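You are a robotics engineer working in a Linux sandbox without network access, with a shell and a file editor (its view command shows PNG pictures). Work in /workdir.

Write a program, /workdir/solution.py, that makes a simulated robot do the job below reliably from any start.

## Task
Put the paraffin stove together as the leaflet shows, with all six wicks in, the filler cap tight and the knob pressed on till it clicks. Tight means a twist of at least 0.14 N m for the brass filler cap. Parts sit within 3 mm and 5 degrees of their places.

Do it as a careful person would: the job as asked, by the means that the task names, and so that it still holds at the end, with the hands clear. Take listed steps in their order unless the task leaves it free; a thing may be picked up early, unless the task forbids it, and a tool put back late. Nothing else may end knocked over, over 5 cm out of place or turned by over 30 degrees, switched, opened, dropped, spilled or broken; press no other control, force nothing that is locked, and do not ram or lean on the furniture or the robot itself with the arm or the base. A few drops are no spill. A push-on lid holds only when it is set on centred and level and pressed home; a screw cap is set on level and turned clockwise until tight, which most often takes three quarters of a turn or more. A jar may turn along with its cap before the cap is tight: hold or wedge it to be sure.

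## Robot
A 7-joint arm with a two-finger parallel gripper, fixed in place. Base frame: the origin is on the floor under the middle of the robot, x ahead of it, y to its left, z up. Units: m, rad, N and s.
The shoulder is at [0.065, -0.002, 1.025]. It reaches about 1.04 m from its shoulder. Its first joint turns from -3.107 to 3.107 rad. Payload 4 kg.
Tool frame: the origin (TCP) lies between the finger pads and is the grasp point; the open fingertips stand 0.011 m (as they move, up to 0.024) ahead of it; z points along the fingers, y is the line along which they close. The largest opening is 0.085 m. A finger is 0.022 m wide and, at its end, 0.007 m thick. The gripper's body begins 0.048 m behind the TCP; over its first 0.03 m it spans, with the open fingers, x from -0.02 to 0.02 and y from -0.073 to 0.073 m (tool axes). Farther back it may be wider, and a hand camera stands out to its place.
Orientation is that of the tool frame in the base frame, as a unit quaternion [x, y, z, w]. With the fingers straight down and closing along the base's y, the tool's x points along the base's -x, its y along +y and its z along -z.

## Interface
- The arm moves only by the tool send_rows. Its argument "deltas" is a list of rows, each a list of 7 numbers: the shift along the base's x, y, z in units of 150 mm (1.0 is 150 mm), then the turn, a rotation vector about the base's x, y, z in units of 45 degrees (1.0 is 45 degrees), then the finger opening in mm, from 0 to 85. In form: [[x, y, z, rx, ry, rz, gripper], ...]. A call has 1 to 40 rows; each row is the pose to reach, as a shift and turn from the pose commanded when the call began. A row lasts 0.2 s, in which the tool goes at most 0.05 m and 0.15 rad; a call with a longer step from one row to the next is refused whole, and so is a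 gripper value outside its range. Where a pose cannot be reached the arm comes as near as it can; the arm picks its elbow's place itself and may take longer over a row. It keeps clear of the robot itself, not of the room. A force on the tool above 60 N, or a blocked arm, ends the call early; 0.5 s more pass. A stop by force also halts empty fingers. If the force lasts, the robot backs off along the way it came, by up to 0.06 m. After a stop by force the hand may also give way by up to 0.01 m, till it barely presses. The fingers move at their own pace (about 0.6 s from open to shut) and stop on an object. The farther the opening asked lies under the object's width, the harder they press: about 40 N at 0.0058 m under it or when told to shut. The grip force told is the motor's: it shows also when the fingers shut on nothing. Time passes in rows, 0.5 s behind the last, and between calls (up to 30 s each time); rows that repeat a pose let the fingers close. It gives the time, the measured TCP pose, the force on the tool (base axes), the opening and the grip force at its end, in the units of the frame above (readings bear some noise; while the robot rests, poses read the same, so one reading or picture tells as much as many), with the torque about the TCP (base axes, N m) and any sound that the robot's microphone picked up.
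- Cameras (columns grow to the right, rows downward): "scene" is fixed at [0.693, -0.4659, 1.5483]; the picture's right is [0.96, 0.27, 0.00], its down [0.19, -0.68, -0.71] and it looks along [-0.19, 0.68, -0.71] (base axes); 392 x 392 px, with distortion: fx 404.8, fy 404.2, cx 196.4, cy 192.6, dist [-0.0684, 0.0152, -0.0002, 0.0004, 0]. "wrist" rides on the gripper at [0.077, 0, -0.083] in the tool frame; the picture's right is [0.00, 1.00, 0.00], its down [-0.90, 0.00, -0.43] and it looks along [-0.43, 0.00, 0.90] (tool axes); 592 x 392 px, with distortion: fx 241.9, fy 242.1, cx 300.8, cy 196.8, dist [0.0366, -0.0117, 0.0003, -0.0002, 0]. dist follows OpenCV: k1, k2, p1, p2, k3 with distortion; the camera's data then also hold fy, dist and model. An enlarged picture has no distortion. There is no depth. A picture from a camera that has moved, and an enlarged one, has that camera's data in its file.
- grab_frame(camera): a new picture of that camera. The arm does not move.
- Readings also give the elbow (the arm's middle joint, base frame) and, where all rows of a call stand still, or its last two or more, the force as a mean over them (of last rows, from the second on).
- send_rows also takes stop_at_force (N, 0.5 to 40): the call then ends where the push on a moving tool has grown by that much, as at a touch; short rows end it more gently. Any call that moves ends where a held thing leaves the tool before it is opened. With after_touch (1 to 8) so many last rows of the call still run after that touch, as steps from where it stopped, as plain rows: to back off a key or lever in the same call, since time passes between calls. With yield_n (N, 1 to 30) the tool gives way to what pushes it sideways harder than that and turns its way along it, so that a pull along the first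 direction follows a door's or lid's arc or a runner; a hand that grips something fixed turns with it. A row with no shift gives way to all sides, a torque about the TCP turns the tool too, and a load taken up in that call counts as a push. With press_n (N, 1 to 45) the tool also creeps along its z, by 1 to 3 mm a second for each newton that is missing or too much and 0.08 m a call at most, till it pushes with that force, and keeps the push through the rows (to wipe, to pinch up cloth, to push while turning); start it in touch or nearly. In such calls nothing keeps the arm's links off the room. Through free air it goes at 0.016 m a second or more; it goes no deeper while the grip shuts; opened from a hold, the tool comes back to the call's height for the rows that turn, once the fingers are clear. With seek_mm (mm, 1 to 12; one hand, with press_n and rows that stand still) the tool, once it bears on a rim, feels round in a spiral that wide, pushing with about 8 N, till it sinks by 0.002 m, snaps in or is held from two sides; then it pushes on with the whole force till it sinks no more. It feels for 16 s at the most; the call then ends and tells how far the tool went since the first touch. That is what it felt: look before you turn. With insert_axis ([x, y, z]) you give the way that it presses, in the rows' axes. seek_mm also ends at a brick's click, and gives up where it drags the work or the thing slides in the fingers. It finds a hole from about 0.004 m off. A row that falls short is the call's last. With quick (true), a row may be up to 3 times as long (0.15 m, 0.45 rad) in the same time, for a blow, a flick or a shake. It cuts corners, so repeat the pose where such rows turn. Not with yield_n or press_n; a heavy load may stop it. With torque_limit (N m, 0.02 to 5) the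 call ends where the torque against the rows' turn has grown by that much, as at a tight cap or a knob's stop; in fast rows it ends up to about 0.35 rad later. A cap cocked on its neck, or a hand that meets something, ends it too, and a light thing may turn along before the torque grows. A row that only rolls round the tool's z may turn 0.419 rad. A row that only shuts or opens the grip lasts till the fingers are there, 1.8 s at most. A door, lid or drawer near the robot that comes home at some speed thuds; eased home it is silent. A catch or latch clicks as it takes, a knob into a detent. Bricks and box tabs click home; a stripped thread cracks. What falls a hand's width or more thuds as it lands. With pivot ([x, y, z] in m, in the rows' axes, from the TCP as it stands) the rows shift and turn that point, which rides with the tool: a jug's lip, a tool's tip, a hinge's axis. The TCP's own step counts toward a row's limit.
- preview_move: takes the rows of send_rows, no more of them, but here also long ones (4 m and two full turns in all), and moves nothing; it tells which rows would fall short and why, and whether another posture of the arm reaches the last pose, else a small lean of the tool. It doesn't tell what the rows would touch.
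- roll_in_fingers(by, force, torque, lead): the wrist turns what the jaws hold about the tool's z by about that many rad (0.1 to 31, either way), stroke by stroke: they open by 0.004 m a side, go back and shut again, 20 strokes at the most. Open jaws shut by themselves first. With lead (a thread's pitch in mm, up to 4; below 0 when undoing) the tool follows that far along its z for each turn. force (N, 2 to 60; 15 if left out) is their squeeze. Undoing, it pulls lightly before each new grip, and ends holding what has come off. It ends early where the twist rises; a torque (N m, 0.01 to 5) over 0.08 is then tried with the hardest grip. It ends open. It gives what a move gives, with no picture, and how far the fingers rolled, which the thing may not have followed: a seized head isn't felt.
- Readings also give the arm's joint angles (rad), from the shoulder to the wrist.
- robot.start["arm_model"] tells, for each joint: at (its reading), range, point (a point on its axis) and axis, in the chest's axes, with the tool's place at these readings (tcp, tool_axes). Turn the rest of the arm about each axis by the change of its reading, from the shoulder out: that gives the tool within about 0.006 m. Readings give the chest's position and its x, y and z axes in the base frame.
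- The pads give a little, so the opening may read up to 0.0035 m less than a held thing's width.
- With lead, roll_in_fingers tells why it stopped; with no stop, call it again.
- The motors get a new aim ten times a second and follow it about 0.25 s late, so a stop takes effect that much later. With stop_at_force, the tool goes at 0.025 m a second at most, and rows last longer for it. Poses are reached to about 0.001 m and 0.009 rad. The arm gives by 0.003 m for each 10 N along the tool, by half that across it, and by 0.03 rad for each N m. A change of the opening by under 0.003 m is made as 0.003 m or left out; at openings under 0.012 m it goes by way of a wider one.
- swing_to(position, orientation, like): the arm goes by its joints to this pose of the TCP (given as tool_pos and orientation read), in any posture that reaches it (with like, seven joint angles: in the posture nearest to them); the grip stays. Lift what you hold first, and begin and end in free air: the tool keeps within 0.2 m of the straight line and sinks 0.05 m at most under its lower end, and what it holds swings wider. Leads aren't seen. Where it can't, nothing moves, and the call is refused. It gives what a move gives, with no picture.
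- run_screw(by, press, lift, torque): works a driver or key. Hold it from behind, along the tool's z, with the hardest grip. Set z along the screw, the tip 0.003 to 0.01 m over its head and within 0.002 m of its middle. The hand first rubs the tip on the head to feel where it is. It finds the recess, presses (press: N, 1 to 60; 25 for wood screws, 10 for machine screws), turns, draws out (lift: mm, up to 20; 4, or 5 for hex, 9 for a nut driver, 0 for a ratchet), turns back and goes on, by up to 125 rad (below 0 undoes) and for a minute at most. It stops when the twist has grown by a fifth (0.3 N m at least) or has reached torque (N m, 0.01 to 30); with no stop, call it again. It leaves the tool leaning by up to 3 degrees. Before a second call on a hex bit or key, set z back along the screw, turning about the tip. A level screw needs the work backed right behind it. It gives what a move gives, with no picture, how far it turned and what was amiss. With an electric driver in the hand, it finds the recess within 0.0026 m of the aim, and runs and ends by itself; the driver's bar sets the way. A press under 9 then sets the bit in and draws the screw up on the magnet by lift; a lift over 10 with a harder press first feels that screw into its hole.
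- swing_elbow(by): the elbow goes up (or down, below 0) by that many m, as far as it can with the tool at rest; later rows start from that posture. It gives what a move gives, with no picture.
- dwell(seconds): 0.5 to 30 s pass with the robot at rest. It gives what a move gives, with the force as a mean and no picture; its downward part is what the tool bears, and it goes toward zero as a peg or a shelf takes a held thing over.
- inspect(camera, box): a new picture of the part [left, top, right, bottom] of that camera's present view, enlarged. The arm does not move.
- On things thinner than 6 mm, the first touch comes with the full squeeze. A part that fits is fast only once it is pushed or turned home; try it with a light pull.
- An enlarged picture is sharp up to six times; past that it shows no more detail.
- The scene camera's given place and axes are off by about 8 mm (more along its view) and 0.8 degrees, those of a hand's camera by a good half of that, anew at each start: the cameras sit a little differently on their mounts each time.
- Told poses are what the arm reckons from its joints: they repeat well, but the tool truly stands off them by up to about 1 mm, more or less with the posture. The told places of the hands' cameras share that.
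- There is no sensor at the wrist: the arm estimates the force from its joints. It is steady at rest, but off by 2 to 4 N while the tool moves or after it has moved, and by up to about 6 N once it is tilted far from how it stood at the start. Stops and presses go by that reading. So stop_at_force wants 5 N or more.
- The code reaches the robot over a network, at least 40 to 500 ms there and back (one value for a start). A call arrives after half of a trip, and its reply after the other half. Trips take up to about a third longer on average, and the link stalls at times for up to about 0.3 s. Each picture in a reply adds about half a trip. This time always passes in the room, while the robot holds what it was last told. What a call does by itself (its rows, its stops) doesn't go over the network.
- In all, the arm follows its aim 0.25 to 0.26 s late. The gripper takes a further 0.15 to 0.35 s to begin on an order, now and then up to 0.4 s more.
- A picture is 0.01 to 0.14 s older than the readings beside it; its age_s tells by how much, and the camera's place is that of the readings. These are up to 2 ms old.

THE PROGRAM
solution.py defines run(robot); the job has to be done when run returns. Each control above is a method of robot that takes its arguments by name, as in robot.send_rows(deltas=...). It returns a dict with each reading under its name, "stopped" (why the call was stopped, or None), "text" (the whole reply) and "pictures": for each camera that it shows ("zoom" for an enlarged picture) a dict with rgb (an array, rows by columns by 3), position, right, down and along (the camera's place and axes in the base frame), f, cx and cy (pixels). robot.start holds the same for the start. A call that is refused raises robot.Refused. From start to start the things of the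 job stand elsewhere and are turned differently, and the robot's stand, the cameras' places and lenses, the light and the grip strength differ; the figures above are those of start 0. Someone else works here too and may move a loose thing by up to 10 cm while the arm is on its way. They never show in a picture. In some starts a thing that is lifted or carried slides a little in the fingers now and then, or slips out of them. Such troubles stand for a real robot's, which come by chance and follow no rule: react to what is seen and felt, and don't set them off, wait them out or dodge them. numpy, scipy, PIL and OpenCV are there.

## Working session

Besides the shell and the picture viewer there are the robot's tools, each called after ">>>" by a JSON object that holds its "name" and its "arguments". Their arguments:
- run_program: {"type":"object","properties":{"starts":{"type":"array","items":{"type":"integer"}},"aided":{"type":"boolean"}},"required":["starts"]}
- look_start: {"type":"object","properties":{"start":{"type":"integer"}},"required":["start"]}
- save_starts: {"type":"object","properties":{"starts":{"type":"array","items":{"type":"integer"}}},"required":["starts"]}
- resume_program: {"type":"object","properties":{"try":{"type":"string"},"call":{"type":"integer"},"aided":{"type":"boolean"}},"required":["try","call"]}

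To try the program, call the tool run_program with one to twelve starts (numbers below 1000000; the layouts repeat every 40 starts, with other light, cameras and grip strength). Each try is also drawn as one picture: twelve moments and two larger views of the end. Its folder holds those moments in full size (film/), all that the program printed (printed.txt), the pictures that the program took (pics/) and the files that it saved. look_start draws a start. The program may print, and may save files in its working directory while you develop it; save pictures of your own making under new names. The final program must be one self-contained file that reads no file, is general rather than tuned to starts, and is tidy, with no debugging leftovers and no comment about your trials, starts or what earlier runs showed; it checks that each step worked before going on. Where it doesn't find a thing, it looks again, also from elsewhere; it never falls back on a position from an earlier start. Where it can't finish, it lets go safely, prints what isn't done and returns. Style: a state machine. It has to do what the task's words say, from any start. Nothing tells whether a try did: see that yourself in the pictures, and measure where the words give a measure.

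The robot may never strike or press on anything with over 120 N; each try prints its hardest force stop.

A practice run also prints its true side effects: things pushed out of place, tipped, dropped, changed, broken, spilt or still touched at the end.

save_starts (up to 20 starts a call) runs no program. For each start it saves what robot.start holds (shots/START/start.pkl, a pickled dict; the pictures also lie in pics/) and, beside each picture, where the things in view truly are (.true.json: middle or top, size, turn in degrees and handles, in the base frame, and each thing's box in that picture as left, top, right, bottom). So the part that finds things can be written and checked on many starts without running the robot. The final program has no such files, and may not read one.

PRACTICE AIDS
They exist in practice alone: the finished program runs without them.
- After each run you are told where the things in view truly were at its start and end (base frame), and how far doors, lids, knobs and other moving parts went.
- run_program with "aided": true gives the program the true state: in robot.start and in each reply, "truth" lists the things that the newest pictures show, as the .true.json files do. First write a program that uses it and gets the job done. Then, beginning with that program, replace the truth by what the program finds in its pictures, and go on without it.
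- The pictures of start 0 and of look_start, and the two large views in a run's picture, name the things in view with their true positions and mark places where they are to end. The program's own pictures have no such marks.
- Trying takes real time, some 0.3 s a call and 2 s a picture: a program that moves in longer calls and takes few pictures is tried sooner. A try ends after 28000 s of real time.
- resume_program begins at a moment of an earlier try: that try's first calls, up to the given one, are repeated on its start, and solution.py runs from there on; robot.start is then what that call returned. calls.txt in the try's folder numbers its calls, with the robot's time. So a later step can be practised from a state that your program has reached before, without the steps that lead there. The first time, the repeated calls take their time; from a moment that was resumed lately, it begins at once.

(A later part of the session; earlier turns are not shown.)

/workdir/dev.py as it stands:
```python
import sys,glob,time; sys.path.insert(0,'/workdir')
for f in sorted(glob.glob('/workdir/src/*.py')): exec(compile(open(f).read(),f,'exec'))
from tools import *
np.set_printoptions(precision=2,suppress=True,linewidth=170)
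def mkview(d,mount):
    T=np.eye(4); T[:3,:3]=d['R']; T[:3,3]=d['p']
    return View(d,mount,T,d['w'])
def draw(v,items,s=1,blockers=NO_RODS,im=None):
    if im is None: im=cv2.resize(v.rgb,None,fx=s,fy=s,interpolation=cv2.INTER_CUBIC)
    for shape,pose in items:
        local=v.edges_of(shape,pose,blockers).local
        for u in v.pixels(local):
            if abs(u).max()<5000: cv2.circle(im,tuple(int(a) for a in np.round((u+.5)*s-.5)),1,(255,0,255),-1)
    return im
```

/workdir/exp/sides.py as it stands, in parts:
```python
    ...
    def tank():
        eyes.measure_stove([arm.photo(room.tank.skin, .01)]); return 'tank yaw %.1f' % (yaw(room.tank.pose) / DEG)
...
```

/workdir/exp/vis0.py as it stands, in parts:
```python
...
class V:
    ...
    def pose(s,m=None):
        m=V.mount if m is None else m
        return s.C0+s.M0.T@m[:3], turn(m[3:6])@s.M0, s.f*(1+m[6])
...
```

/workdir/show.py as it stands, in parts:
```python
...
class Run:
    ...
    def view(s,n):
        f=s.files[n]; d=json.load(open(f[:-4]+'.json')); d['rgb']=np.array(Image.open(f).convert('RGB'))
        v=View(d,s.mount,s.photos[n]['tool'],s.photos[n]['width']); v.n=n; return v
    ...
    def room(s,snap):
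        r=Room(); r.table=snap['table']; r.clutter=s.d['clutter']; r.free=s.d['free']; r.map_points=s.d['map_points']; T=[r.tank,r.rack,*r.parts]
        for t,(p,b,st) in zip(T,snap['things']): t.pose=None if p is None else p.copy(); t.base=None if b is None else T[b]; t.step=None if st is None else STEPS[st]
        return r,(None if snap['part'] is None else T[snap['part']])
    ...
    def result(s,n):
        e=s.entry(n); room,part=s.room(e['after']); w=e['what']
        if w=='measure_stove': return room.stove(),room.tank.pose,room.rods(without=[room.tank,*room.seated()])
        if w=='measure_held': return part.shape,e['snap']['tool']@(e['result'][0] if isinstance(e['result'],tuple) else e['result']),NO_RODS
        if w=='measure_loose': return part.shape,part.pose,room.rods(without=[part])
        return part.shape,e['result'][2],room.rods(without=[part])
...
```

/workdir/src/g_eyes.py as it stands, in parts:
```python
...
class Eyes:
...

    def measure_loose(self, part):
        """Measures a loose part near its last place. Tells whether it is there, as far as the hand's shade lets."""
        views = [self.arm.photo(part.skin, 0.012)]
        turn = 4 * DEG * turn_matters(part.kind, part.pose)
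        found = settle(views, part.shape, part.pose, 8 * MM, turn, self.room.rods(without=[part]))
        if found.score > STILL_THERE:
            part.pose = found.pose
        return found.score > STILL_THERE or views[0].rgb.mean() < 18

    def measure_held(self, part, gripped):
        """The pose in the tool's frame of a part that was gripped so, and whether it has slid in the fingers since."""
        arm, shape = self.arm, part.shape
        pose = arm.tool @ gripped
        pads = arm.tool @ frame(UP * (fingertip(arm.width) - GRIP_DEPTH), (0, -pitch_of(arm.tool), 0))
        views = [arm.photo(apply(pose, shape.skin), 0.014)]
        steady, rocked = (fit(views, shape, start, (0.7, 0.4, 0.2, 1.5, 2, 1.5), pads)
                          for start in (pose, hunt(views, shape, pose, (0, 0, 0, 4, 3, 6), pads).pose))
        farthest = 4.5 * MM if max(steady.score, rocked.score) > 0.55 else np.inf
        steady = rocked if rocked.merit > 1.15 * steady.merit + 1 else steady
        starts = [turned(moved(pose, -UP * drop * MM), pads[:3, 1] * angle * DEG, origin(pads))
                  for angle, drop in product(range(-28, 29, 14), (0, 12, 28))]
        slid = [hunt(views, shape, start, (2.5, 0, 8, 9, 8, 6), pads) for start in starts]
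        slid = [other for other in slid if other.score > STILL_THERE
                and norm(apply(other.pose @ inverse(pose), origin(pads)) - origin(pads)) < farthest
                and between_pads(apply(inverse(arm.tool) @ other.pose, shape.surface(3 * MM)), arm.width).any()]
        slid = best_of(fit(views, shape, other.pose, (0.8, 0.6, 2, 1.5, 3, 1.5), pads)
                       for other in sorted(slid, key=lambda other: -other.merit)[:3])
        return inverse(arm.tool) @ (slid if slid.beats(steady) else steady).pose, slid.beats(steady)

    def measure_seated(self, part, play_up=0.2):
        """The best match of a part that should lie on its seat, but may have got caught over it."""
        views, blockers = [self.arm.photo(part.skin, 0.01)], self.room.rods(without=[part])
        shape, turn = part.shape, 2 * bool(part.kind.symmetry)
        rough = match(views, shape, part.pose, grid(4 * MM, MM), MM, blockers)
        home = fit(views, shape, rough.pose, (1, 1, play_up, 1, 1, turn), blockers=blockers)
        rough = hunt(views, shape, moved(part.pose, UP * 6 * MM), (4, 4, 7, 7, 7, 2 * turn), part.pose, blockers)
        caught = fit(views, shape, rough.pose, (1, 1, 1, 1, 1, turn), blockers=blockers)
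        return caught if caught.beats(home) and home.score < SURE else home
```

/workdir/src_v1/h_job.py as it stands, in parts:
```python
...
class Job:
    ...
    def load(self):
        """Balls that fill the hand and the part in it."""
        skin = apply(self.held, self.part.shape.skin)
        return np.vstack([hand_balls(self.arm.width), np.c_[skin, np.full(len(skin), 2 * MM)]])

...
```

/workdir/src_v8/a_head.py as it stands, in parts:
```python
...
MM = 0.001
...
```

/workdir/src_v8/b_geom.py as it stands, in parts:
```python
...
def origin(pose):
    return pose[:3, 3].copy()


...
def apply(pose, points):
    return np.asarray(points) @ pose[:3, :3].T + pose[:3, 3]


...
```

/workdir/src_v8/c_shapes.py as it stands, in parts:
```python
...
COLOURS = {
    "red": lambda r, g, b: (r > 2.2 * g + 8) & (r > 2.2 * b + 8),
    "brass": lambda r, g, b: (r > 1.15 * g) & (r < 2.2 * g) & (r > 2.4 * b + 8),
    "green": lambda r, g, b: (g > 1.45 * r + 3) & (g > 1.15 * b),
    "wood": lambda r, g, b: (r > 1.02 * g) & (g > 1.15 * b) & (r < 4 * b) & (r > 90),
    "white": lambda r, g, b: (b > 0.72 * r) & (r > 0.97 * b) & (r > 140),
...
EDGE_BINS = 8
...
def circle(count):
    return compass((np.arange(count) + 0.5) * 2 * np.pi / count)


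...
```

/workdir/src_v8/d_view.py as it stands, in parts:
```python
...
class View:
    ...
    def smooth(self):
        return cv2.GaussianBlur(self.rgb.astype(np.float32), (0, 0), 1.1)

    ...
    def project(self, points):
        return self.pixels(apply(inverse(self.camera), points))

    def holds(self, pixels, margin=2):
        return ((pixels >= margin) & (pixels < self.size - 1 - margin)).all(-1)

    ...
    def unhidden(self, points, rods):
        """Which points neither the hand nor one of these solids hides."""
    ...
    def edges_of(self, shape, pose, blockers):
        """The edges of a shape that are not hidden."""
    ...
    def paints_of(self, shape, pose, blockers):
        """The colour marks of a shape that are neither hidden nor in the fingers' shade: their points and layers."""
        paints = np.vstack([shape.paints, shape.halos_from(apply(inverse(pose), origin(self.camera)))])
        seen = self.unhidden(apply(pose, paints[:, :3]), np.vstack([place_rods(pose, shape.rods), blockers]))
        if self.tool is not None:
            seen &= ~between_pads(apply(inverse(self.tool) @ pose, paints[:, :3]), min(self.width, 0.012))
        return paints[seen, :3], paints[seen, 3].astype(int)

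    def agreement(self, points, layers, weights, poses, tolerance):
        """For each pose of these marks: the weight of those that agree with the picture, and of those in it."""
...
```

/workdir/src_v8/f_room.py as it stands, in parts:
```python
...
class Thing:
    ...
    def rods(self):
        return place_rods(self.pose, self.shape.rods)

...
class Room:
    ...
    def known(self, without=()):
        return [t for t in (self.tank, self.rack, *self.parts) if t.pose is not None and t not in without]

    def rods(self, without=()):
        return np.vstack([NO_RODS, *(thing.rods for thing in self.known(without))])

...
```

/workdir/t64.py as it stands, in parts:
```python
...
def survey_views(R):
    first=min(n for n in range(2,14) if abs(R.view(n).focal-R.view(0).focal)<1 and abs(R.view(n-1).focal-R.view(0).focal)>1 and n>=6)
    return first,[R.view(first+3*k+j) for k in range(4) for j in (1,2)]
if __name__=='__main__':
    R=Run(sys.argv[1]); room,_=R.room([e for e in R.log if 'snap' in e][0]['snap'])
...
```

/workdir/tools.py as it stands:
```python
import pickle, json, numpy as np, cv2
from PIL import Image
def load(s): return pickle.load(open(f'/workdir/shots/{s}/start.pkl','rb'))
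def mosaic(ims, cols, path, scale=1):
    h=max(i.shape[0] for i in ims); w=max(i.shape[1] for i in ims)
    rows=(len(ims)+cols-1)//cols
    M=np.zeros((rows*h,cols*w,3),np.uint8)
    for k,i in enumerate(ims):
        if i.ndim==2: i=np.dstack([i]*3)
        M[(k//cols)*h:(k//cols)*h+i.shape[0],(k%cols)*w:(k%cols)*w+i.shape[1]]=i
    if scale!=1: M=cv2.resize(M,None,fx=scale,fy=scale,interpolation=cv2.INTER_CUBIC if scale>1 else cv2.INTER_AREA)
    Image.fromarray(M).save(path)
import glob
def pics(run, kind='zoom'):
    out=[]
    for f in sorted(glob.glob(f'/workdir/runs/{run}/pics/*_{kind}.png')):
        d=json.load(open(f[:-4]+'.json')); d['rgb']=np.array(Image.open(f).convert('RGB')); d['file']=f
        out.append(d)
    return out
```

View /workdir/tmp/a.png

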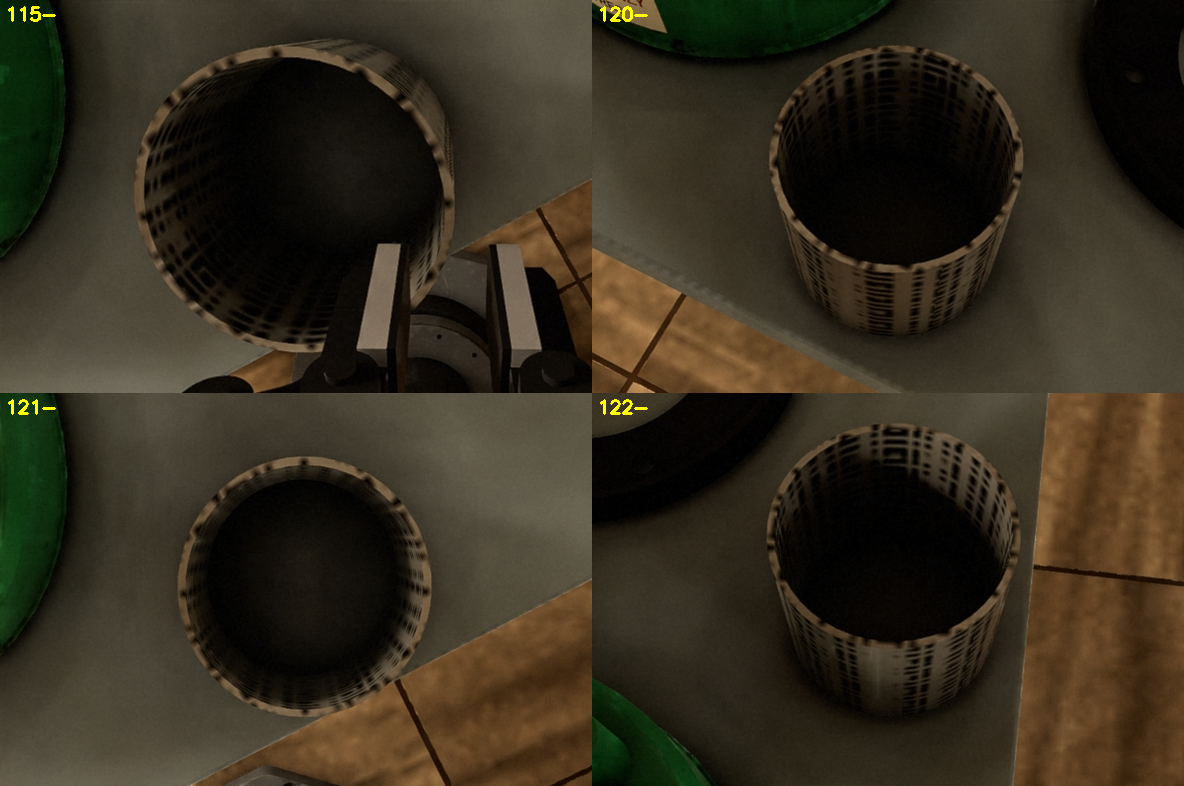

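View /workdir/tmp/b.png

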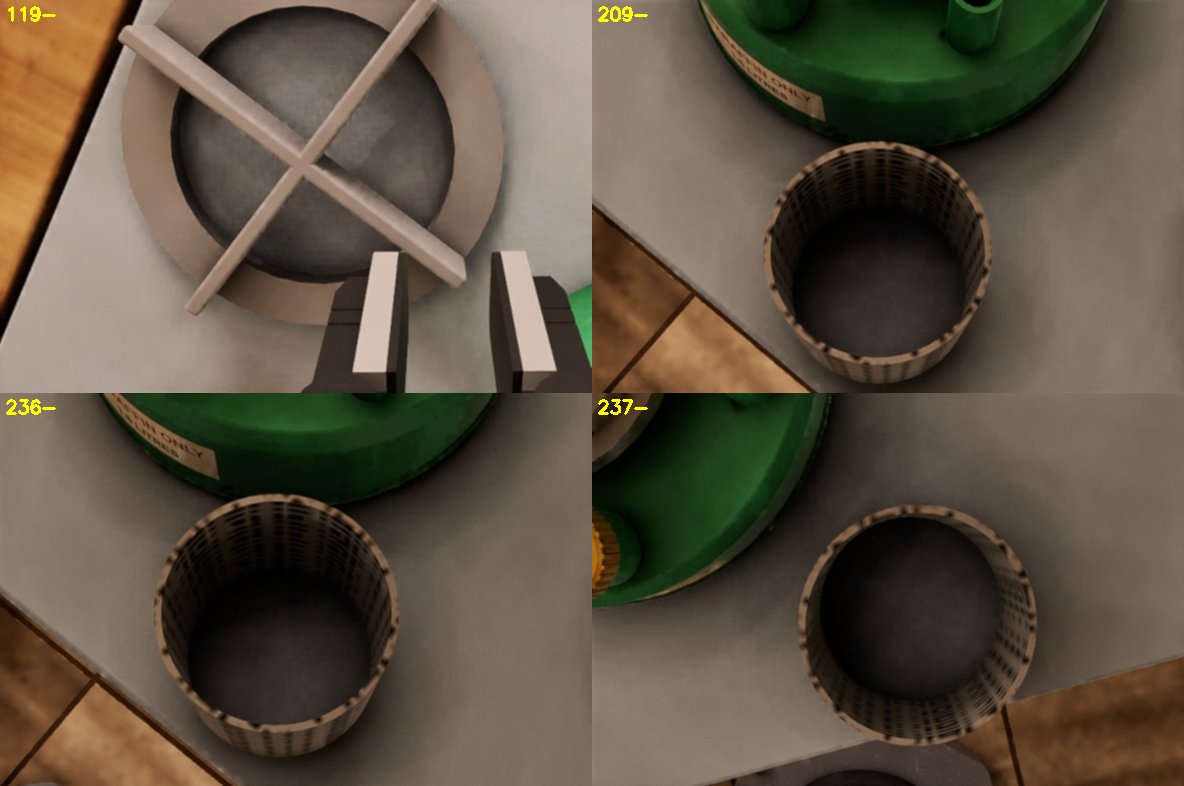

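```bash
cd /workdir && cat > t68.py <<'EOF'
from t64 import *
from multiprocessing import Pool
NAMES=list(COLOURS)
def marks(v,shape,pose,blockers):
    pts,layers=v.paints_of(shape,pose,blockers); px=v.project(apply(pose,pts)); ok=v.holds(px)
    c,r=px[ok].round().astype(int).T
    ed=v.edges_of(shape,pose,blockers); bins=np.round(np.arctan2(*ed.normals.T[::-1])*EDGE_BINS/np.pi).astype(int)%EDGE_BINS
    e=v.agreement(ed.points,bins,ed.weights,pose[None],.7*MM)[:,0]; p=v.agreement(pts,layers,np.ones(len(layers)),pose[None],.7*MM)[:,0]
    return dict(rgb=v.smooth[r,c],layers=layers[ok]-EDGE_BINS,pts=pts[ok],edge=e,paint=p)
def one(run):
    try: R=Run(run)
    except Exception: return None
    out=[]
    try:
        snap=[e for e in R.log if 'snap' in e][0]['snap']; room,_=R.room(snap)
        first,close=survey_views(R)
        for t in room.known():
            for v in close:
                if v.holds(v.project(t.middle),20): out.append(dict(what='survey',kind=t.kind.name,n=v.n,**marks(v,t.shape,t.pose,room.rods(without=[t]))))
        ring=circle(40)*.13+origin(room.tank.pose); tab=[]
        for v in close:
            px=v.project(ring[v.unhidden(ring,room.rods())]); px=px[v.holds(px)].astype(int); tab+=list(v.smooth[px[:,1],px[:,0]])
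        v=R.view(first-5) if abs(R.view(first-5).focal-R.view(0).focal)<1 else R.view(first)
        pts=np.array([(11,46.9*s,z) for s in(1,-1) for z in range(-20,4,3)])*MM; px=v.project(apply(v.tool,pts)).round().astype(int); strip=v.smooth[px[:,1],px[:,0]]
        for e in R.log[:400]:
            if e['what'] in('measure_loose','measure_held','measure_seated'):
                n=e['views'][0]; sh,p,b=R.result(n); room,part=R.room(e['after'])
                if p is not None: out.append(dict(what=e['what'],kind=part.kind.name,n=n,**marks(R.view(n),sh,p,b)))
    except Exception:
        import traceback; traceback.print_exc(); return None
    return run,np.median(tab,0),np.median(strip,0),out
if __name__=='__main__':
    runs=[d.split('/')[-1] for p in ('025','026','027','028','029','030') for d in sorted(glob.glob('runs/'+p+'_start*'))]
    with Pool(2) as P: res=P.map(one,runs,1)
    pickle.dump(res,open('tmp/cols.pkl','wb'))
EOF
export OMP_NUM_THREADS=1; time python t68.py; cat > t69.py <<'EOF'
from dev import *
res=[r for r in pickle.load(open('tmp/cols.pkl','rb')) if r]
kinds=['knob','filler cap','wick','inner sleeve','outer sleeve','chimney','leg','top ring','pan support','tank','rack']
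print(' '*52,' '.join(k[:9].ljust(9) for k in kinds))
for run,tab,strip,out in sorted(res,key=lambda r:r[1][0]/r[1][2]):
    s=''
    for k in kinds:
        f=lambda w:[o['paint'] for o in out if o['kind']==k and o['what']==w]
        for w in('survey','measure_loose'):
            p=np.sum(f(w),0) if f(w) else None
            s+=('%.2f '%(p[0]/max(p[1],1)))if p is not None else ' --  '
    print(run.ljust(12),'tab %3.0f %.2f %.2f'%(tab[0],tab[1]/tab[0],tab[2]/tab[0]),'strip %3.0f %.2f %.2f'%(strip[0],strip[1]/strip[0],strip[2]/strip[0]),s)
EOF
python t69.py
```

```text
                                                     knob      filler ca wick      inner sle outer sle chimney   leg       top ring  pan suppo tank      rack     
027_start45  tab 106 1.18 1.21 strip 214 1.04 1.05 0.97 1.00 0.96 0.96 0.96 0.90 1.00 1.00 1.00 1.00 0.97 0.99 1.00 1.00 1.00  --  1.00  --  0.92  --  1.00  --  
028_start83  tab  76 1.10 1.21 strip 226 1.00 1.03 0.99 1.00 0.97 0.93 1.00 0.91 1.00 1.00 1.00 1.00 0.94 0.97 1.00 1.00 1.00 1.00 1.00 1.00 0.92  --  1.00  --  
027_start47  tab 114 1.11 1.18 strip 209 1.02 1.06 0.99 1.00 0.97 0.94 0.99 0.96 1.00 1.00 1.00 1.00 0.95 0.98 0.98 1.00 1.00 1.00 1.00 1.00 0.95  --  0.94  --  
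025_start11  tab 102 1.08 1.17 strip 179 0.98 1.01 0.99 0.97 0.96 0.93 1.00 1.00 1.00 1.00 0.95 0.96 0.97 0.99 0.99 1.00 1.00 1.00 1.00 1.00 0.95  --  0.96  --  
030_start164 tab  81 1.14 1.16 strip 213 1.02 1.04 0.99 0.96 0.98 0.92 1.00 1.00 1.00 1.00 1.00 1.00 0.96 1.00 0.95 1.00 1.00 1.00 1.00 1.00 0.94  --  0.96  --  
028_start88  tab 118 1.06 1.07 strip 203 0.98 0.99 0.97 0.99 0.97 0.98 0.99 1.00 1.00 1.00 1.00 1.00 0.89 0.90 0.94 1.00 1.00 1.00 1.00 1.00 0.96  --  1.00  --  
025_start9   tab 129 1.06 1.07 strip 246 0.99 0.97 0.97 0.96 0.96 0.96 0.99 1.00 1.00 1.00 1.00 1.00 0.92 0.91 0.96 1.00 1.00 1.00 1.00 1.00 0.96  --  1.00  --  
026_start19  tab 108 1.07 1.07 strip 186 0.99 0.96 0.97 0.98 0.98 0.97 0.99 0.75 1.00 0.86 1.00 1.00 0.92 0.92 0.93 1.00 1.00  --  1.00  --  0.94  --  0.98  --  
028_start95  tab 130 1.07 1.07 strip 248 0.97 0.95 0.99 0.97 0.98 0.95 0.97 1.00 1.00 1.00 1.00 1.00 0.91 0.94 0.93 1.00 1.00 1.00 1.00 1.00 0.94  --  0.99  --  
030_start160 tab  89 1.10 1.06 strip 147 0.97 0.93 0.89 0.97 0.97 0.95 0.71 0.98 1.00 1.00 1.00 1.00 0.87 0.99 0.54 1.00 1.00 1.00 1.00 1.00 0.81  --  0.88  --  
030_start169 tab 114 1.08 1.05 strip 160 0.97 0.93 1.00 0.98 0.96 0.96 0.99 1.00 1.00 1.00 1.00 1.00 0.93 0.93 0.92 1.00 1.00 1.00 1.00 1.00 0.96  --  1.00  --  
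030_start165 tab  84 1.06 1.04 strip 192 1.00 0.98 0.98 0.98 0.99 1.00 0.98 1.00 1.00 1.00 1.00 1.00 0.95 0.96 0.92 1.00 1.00 1.00 1.00 1.00 0.93  --  0.97  --  
029_start124 tab  80 1.05 1.02 strip 198 0.97 0.95 1.00 0.98 1.00 0.93 1.00 1.00 1.00 1.00 1.00 1.00 0.96 1.00 0.94 1.00 1.00 1.00 1.00 1.00 0.92  --  0.98  --  
029_start93  tab 108 1.06 1.01 strip 207 0.97 0.93 0.99 1.00 0.99 0.96 0.98 0.99 1.00 1.00 1.00 1.00 0.91 0.92 0.95 1.00 1.00 1.00 1.00 1.00 0.93  --  1.00  --  
026_start16  tab  63 1.07 1.00 strip 207 0.99 1.00 1.00 0.99 0.98 0.99 1.00 0.81 1.00 1.00 1.00 1.00 0.94 0.87 0.96 0.55 1.00  --  1.00 1.00 0.90  --  0.96  --  
025_start13  tab 104 1.05 1.00 strip 224 0.99 0.97 1.00 0.98 1.00 0.96 1.00 1.00 1.00 1.00 1.00 1.00 0.92 0.93 0.93 1.00 1.00 1.00 1.00 1.00 0.94  --  0.93  --  
029_start92  tab  76 1.01 0.99 strip 171 0.96 0.94 1.00 0.98 0.99 0.97 0.97 1.00 1.00 1.00 1.00 1.00 0.91 0.94 0.94 1.00 1.00 1.00 1.00 1.00 0.93  --  0.93  --  
027_start51  tab  69 1.00 0.99 strip 189 0.95 0.93 1.00 0.98 1.00 0.98 1.00 1.00 1.00 1.00 1.00 1.00 0.95 0.94 0.98 1.00 1.00 1.00 1.00 1.00 0.96  --  0.91  --  
026_start18  tab 122 1.06 0.99 strip 233 1.02 1.00 0.99 0.99 0.98 0.96 0.98 0.83 1.00 1.00 1.00 1.00 0.90  --  0.97  --  1.00  --  1.00  --  0.93  --  0.93  --  
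027_start58  tab  80 1.05 0.99 strip 204 1.00 0.99 0.99 1.00 0.99 0.96 0.93 0.99 1.00 1.00 1.00 1.00 0.95 1.00 0.91 1.00 1.00  --  1.00  --  0.95  --  0.89  --  
030_start161 tab  79 1.05 0.97 strip 212 0.98 0.95 1.00 1.00 0.99 1.00 0.84 0.99 1.00 1.00 1.00 1.00 0.89 0.96 0.68 1.00 1.00 1.00 1.00 1.00 0.84  --  0.97  --  
030_start170 tab 109 1.05 0.96 strip 207 1.01 0.99 0.99 0.97 0.99 0.98 0.99 0.96 1.00 1.00 1.00 1.00 0.90 0.93 0.90 1.00 1.00 1.00 1.00 1.00 0.96  --  1.00  --  
028_start97  tab  77 1.05 0.96 strip 221 0.99 0.98 1.00 0.98 0.99 1.00 0.99 1.00 1.00 1.00 1.00 1.00 0.95 0.97 0.95 1.00 1.00 1.00 1.00 1.00 0.93  --  0.94  --  
029_start98  tab  57 1.04 0.96 strip 217 0.98 0.96 1.00 1.00 0.99 1.00 0.97 0.99 1.00 1.00 1.00 1.00 0.94 1.00 0.92 1.00 1.00 1.00 1.00 1.00 0.90  --  0.93  --  
028_start80  tab 108 1.02 0.95 strip 215 0.97 0.92 0.99 0.93 0.96 0.96 0.96 1.00 1.00 1.00 1.00 1.00 0.90 0.95 0.90 1.00 1.00 1.00 1.00 1.00 0.87  --  0.99  --  
028_start87  tab 115 1.01 0.94 strip 233 0.96 0.93 0.98 1.00 0.96 0.96 0.96 1.00 1.00 1.00 1.00 0.94 0.88 0.90 0.92 1.00 1.00 1.00 1.00 1.00 0.94  --  0.93  --  
029_start94  tab 122 1.01 0.94 strip 233 0.96 0.91 0.99 0.98 0.99 1.00 0.96 1.00 1.00 1.00 1.00 0.99 0.85 0.84 0.90 1.00 1.00 1.00 1.00 1.00 0.94  --  0.95  --  
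026_start17  tab 137 0.98 0.93 strip 223 0.93 0.88 0.99 0.97 0.97 0.92 0.92 0.84 1.00 1.00 1.00 1.00 0.80 0.83 0.90 0.96 1.00  --  1.00  --  0.95  --  0.95  --  
029_start96  tab  87 1.00 0.92 strip 215 0.95 0.91 1.00 0.99 0.99 0.97 0.96 1.00 1.00 1.00 1.00 0.98 0.92 0.97 0.90 1.00 1.00 1.00 1.00 1.00 0.91  --  0.94  --  
029_start90  tab  81 0.99 0.92 strip 233 0.94 0.93 1.00 0.99 0.99 1.00 0.99 1.00 1.00 1.00 1.00 1.00 0.92 0.98 0.94 1.00 1.00 1.00 1.00 1.00 0.91  --  1.00  --  
028_start96  tab 108 0.98 0.92 strip 209 0.89 0.80 0.98 0.99 0.98 0.96 0.99 0.99 1.00 0.91 1.00  --  0.88  --  0.87  --  1.00  --  1.00  --  0.94  --  0.99  --  
025_start14  tab 118 0.99 0.92 strip 216 0.96 0.91 1.00 1.00 0.99 0.99 0.99 1.00 1.00 1.00 1.00 1.00 0.82 0.83 0.86 1.00 1.00  --  1.00  --  0.87  --  0.97  --  
029_start91  tab  79 1.04 0.91 strip 217 0.97 0.92 1.00 0.97 1.00 1.00 0.95 1.00 1.00 1.00 1.00 0.96 0.96 0.98 0.95 1.00 1.00 1.00 1.00 1.00 0.95  --  0.91  --  
029_start99  tab  69 1.05 0.91 strip 241 0.98 0.94 1.00 0.97 1.00 0.98 0.99 1.00 1.00 1.00 1.00 1.00 0.95 0.96 0.93 1.00 1.00 0.73 1.00 1.00 0.93  --  0.97  --  
025_start12  tab  63 1.02 0.91 strip 202 1.00 0.98 1.00 1.00 0.98 0.99 0.98 0.97 1.00 1.00 1.00 1.00 0.93 0.96 0.94 1.00 1.00 1.00 1.00 1.00 0.93  --  0.92  --  
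029_start131 tab  59 1.03 0.91 strip 208 0.98 0.93 1.00 0.99 0.99 0.99 0.91 1.00 1.00 1.00 1.00 1.00 0.96 0.92 0.88 1.00 1.00 1.00 1.00 1.00 0.95  --  0.90  --  
030_start162 tab  69 1.00 0.91 strip 205 0.96 0.91 1.00 0.98 1.00 1.00 0.98 1.00 1.00 1.00 1.00 0.98 0.90 0.92 0.94 1.00 1.00 1.00 1.00 1.00 0.94  --  1.00  --  
025_start10  tab 127 1.02 0.90 strip 219 0.96 0.90 1.00 0.97 1.00 0.99 0.97 1.00 1.00 1.00 0.99 0.93 0.82 0.78 0.89 1.00 1.00 1.00 1.00 1.00 0.96  --  0.97  --  
028_start86  tab  98 1.02 0.90 strip 195 0.96 0.87 0.99 0.97 1.00 0.98 0.97 0.99 1.00 1.00 1.00 1.00 0.89 0.93 0.86 1.00 1.00 1.00 1.00 1.00 0.94  --  0.93  --  
028_start82  tab  84 0.98 0.90 strip 222 0.96 0.92 1.00 0.99 0.97 1.00 0.97 1.00 1.00 1.00 1.00 0.98 0.83 0.91 0.90 1.00 1.00 1.00 1.00 1.00 0.91  --  1.00  --  
029_start134 tab  92 0.98 0.89 strip 210 0.94 0.88 1.00 1.00 1.00 0.99 0.93 1.00 1.00 1.00 1.00 1.00 0.90 0.94 0.90 1.00 1.00 1.00 1.00 1.00 0.93  --  0.99  --  
027_start53  tab 126 0.95 0.88 strip 189 0.90 0.83 0.99 0.98 1.00 0.98 0.91 0.95 1.00 1.00 1.00 0.88 0.80 0.80 0.90 1.00 1.00 1.00 1.00 1.00 0.96  --  0.98  --  
030_start163 tab  94 0.98 0.86 strip 245 0.94 0.88 1.00 1.00 1.00 0.98 0.89 1.00 1.00 1.00 1.00 1.00 0.91 0.92 0.85 1.00 1.00 1.00 1.00 1.00 0.95  --  0.96  --  
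028_start81  tab 114 0.97 0.85 strip 254 1.00 0.99 1.00 1.00 1.00 1.00 0.98 1.00 1.00 1.00 0.99 0.84 0.85 0.86 0.92 1.00 1.00 1.00 1.00 1.00 0.93  --  0.79  --  
028_start85  tab 106 0.95 0.85 strip 211 0.91 0.84 1.00 1.00 1.00 1.00 0.93 0.91 1.00 1.00 0.95 0.30 0.81 0.86 0.87 1.00 1.00 1.00 1.00 1.00 0.91  --  0.92  --  
027_start42  tab  52 1.00 0.84 strip 198 0.98 0.94 1.00 1.00 1.00 0.98 0.97 1.00 1.00 1.00 1.00 0.96 0.91 0.96 0.95 0.99 1.00 1.00 1.00 1.00 0.93  --  1.00  --  
030_start168 tab 100 0.96 0.82 strip 228 0.91 0.82 0.99 1.00 1.00 1.00 0.92 1.00 1.00 1.00 0.99 0.71 0.84 0.90 0.84 1.00 1.00 1.00 1.00 1.00 0.93  --  0.87  --  
028_start84  tab  83 0.96 0.82 strip 215 0.96 0.92 1.00 1.00 0.99 1.00 0.83 1.00 1.00 1.00 0.99 0.86 0.86 0.95 0.79 1.00 1.00 1.00 1.00 1.00 0.94  --  0.86  --  
030_start167 tab  58 0.99 0.81 strip 207 0.99 0.94 1.00 1.00 0.95 0.99 1.00 1.00 1.00 1.00 1.00 0.99 0.92 0.99 0.94 1.00 1.00 1.00 1.00 1.00 0.93  --  0.91  --  
030_start166 tab  96 0.89 0.77 strip 194 0.88 0.81 0.99 1.00 1.00 1.00 0.94 0.97 1.00 0.83 1.00 1.00 0.80  --  0.82  --  1.00  --  0.99  --  0.95  --  0.83  --  
030_start89  tab  56 0.95 0.70 strip 242 0.94 0.84 1.00 1.00 1.00 1.00 0.88 0.98 1.00 1.00 0.95 0.24 0.90  --  0.79  --  1.00  --  1.00  --  0.94  --  0.86  --  
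029_start89  tab  58 0.94 0.70 strip 242 0.93 0.84 1.00 1.00 1.00 1.00  --  0.89 1.00  --  0.95  --  0.91  --  0.36  --  1.00  --  1.00  --  0.94  --  0.75  --  
real	3m32.014s
user	6m30.956s
sys	0m23.249s
```

```bash
cd /workdir && cat > t70.py <<'EOF'
from dev import *
res=[r for r in pickle.load(open('tmp/cols.pkl','rb')) if r]
NAMES=list(COLOURS)
rows=[]
for run,tab,strip,out in res:
    def col(kind,colour,w=('survey','measure_loose','measure_held')):
        c=[o['rgb'][o['layers']==NAMES.index(colour)] for o in out if o['kind']==kind and o['what'] in w]
        c=np.vstack(c+[np.zeros((0,3))]); c=c[c[:,0]>45]
        return np.median(np.log((c[:,1:]+1)/(c[:,:1]+1)),0) if len(c) else np.full(2,np.nan)
    rows.append([*np.log(tab[1:]/tab[0]),*np.log(strip[1:]/strip[0]),*col('outer sleeve','grey'),*col('inner sleeve','dull'),*col('wick','pale'),*col('leg','grey'),*col('pan support','grey'),*col('rack','wood')])
A=np.array(rows); ok=~np.isnan(A).any(1); A=A[ok]
print('means',np.exp(A.mean(0)))
for j,name in zip(range(4,16),[k+c for k in('outer','inner','wick','leg','pan','rack') for c in ' g| b'.split('|')]):
    y=A[:,j]; s='%-8s sd %.3f'%(name,y.std())
    for cols in ([j%2],[2+j%2],[j%2,2+j%2]):
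        X=np.c_[np.ones(len(A)),A[:,cols]]; w=np.linalg.lstsq(X,y,rcond=None)[0]; s+=' | %s res %.3f'%(w[1:],(y-X@w).std())
    print(s,'range',np.exp([y.min(),y.max()]))
EOF
python t70.py; grep -n "def columns_over" -A14 src/b_geom.py
```

```text
means [1.02 0.95 0.97 0.93 0.88 0.72 0.84 0.65 0.95 0.84 0.92 0.8  0.93 0.84 0.8  0.48]
outer g  sd 0.044 | [0.74] res 0.021 | [0.92] res 0.031 | [ 0.75 -0.  ] res 0.021 range [0.8  1.01]
outer b  sd 0.100 | [0.73] res 0.050 | [1.06] res 0.072 | [0.66 0.17] res 0.049 range [0.61 0.92]
inner g  sd 0.051 | [0.94] res 0.015 | [1.19] res 0.031 | [0.89 0.09] res 0.015 range [0.73 0.99]
inner b  sd 0.118 | [0.95] res 0.036 | [1.4] res 0.075 | [0.84 0.26] res 0.034 range [0.52 0.86]
wick g   sd 0.030 | [0.46] res 0.018 | [0.77] res 0.014 | [0.11 0.63] res 0.013 range [0.86 1.02]
wick b   sd 0.062 | [0.38] res 0.043 | [0.81] res 0.033 | [0.1  0.67] res 0.032 range [0.73 0.97]
leg g    sd 0.048 | [0.86] res 0.016 | [1.21] res 0.023 | [0.63 0.43] res 0.013 range [0.81 1.04]
leg b    sd 0.116 | [0.88] res 0.049 | [1.44] res 0.067 | [0.65 0.56] res 0.043 range [0.49 1.01]
pan g    sd 0.045 | [0.8] res 0.015 | [1.08] res 0.024 | [0.65 0.27] res 0.014 range [0.83 1.05]
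pan b    sd 0.092 | [0.7] res 0.040 | [1.17] res 0.051 | [0.49 0.5 ] res 0.033 range [0.71 1.05]
rack g   sd 0.046 | [0.57] res 0.035 | [0.93] res 0.033 | [0.21 0.67] res 0.033 range [0.73 0.92]
rack b   sd 0.110 | [0.57] res 0.086 | [1.11] res 0.082 | [0.26 0.76] res 0.080 range [0.38 0.64]
145:def columns_over(rods):
146-    """Upright columns that cover these rods, one to a row: x, y, radius, top."""
147-    columns = []
148-    for rod in rods:
149-        slant = norm(rod[3:5])
150-        lower, upper = sorted([rod[0:3], rod[0:3] + rod[3:6] * rod[6]], key=lambda end: end[2])
151-        for x, y, z in np.linspace(upper, lower, round(slant * rod[6] / max(rod[8], 8 * MM)) + 1):
152-            columns.append([x, y, rod[8], z + rod[8] * slant])
153-    return np.reshape(columns, (-1, 4))
154-
155-
156-def behind_rods(points, eye, rods):
157-    """Whether the line from each point to the eye runs through one of the rods."""
158-    along, offset = rod_coordinates(points, rods)
159-    eye_along, eye_offset = rod_coordinates(eye, rods)
```

```bash
cd /workdir && cat > t71.py <<'EOF'
from dev import *
res=[r for r in pickle.load(open('tmp/cols.pkl','rb')) if r]
NAMES=list(COLOURS)
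KC=[('outer sleeve','grey'),('inner sleeve','dull'),('wick','pale'),('wick','brass'),('leg','grey'),('pan support','grey'),('rack','wood'),('knob','red'),('filler cap','brass'),('chimney','green'),('top ring','black')]
for W,ex in ((1e9,0),(1e9,.8),(1e9,1),(400,.8),(400,1),(300,.7),(300,.85),(300,1),(265,.8),(265,1)):
    odds=lambda x: (x+1)/(W-x)
    casts=np.array([np.log(odds(tab))-np.log(odds(tab)).mean() for run,tab,strip,out in res]); usual=np.median(casts,0)
    rows=[];P=[]
    for (run,tab,strip,out),cast in zip(res,casts):
        g=np.exp((usual-cast)*ex); row=[];p=[]
        for kind,colour in KC:
            c=np.vstack([o['rgb'][o['layers']==NAMES.index(colour)] for o in out if o['kind']==kind and o['what']!='measure_seated']+[np.zeros((0,3))])
            c=c*g/(1+(g-1)*c/W); p.append(COLOURS[colour](*c.T).mean() if len(c) else np.nan)
            c=c[c.max(1)>45]; row+=list(np.median(np.log((c[:,1:]+1)/(c[:,:1]+1)),0)) if len(c) else [np.nan]*2
        rows.append(row); P.append(p)
    print('%5.0f %.2f'%(min(W,9999),ex),np.exp(usual),'sd b',np.nanstd(rows,0)[1::2][:7]*10,'min pass',np.sort(np.nan_to_num(P,nan=1),0)[1],'mean',np.nanmean(P,0))
EOF
python t71.py
```

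```text
 9999 0.00 [1.02 1.03 0.96] sd b [1.   1.18 0.62 1.57 1.16 0.92 1.1 ] min pass [0.65 0.87 0.83 0.4  0.72 1.   0.89 0.88 0.82 0.79 1.  ] mean [0.96 0.96 0.94 0.67 0.93 1.   0.99 0.95 0.91 0.89 1.  ]
 9999 0.80 [1.02 1.03 0.96] sd b [0.5  0.41 0.65 1.2  0.51 0.41 0.9 ] min pass [0.96 0.92 0.55 0.4  0.8  1.   0.89 0.91 0.85 0.83 1.  ] mean [0.99 0.97 0.91 0.68 0.94 1.   0.98 0.96 0.91 0.89 1.  ]
 9999 1.00 [1.02 1.03 0.96] sd b [0.58 0.35 0.84 1.21 0.51 0.51 0.99] min pass [0.96 0.92 0.52 0.41 0.8  1.   0.89 0.91 0.85 0.83 1.  ] mean [0.99 0.97 0.9  0.68 0.94 1.   0.98 0.96 0.91 0.89 1.  ]
  400 0.80 [1.02 1.05 0.94] sd b [0.49 0.36 0.44 1.15 0.54 0.34 0.84] min pass [0.96 0.92 0.78 0.4  0.8  1.   0.89 0.91 0.85 0.83 1.  ] mean [0.99 0.97 0.94 0.68 0.94 1.   0.98 0.96 0.91 0.89 1.  ]
  400 1.00 [1.02 1.05 0.94] sd b [0.55 0.33 0.49 1.14 0.49 0.36 0.86] min pass [0.92 0.92 0.74 0.42 0.8  1.   0.89 0.91 0.85 0.84 1.  ] mean [0.99 0.97 0.93 0.68 0.94 1.   0.98 0.96 0.91 0.89 1.  ]
  300 0.70 [1.02 1.05 0.94] sd b [0.49 0.4  0.44 1.17 0.63 0.38 0.86] min pass [0.96 0.92 0.86 0.4  0.8  1.   0.89 0.91 0.85 0.83 1.  ] mean [0.99 0.97 0.95 0.68 0.94 1.   0.98 0.96 0.91 0.89 1.  ]
  300 0.85 [1.02 1.05 0.94] sd b [0.49 0.32 0.43 1.13 0.56 0.32 0.84] min pass [0.93 0.92 0.85 0.41 0.8  1.   0.89 0.91 0.85 0.83 1.  ] mean [0.99 0.97 0.95 0.68 0.94 1.   0.99 0.96 0.91 0.89 1.  ]
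  300 1.00 [1.02 1.05 0.94] sd b [0.54 0.33 0.43 1.12 0.51 0.31 0.84] min pass [0.91 0.92 0.85 0.42 0.8  1.   0.89 0.91 0.85 0.84 1.  ] mean [0.99 0.97 0.94 0.68 0.94 1.   0.99 0.96 0.91 0.89 1.  ]
  265 0.80 [1.02 1.05 0.93] sd b [0.48 0.33 0.46 1.13 0.6  0.34 0.85] min pass [0.94 0.92 0.88 0.41 0.8  1.   0.89 0.91 0.85 0.83 1.  ] mean [0.99 0.97 0.95 0.68 0.94 1.   0.98 0.96 0.91 0.89 1.  ]
  265 1.00 [1.02 1.05 0.93] sd b [0.53 0.34 0.44 1.11 0.53 0.29 0.83] min pass [0.88 0.92 0.88 0.42 0.8  1.   0.89 0.91 0.85 0.84 1.  ] mean [0.99 0.97 0.95 0.68 0.94 1.   0.99 0.96 0.91 0.89 1.  ]
```

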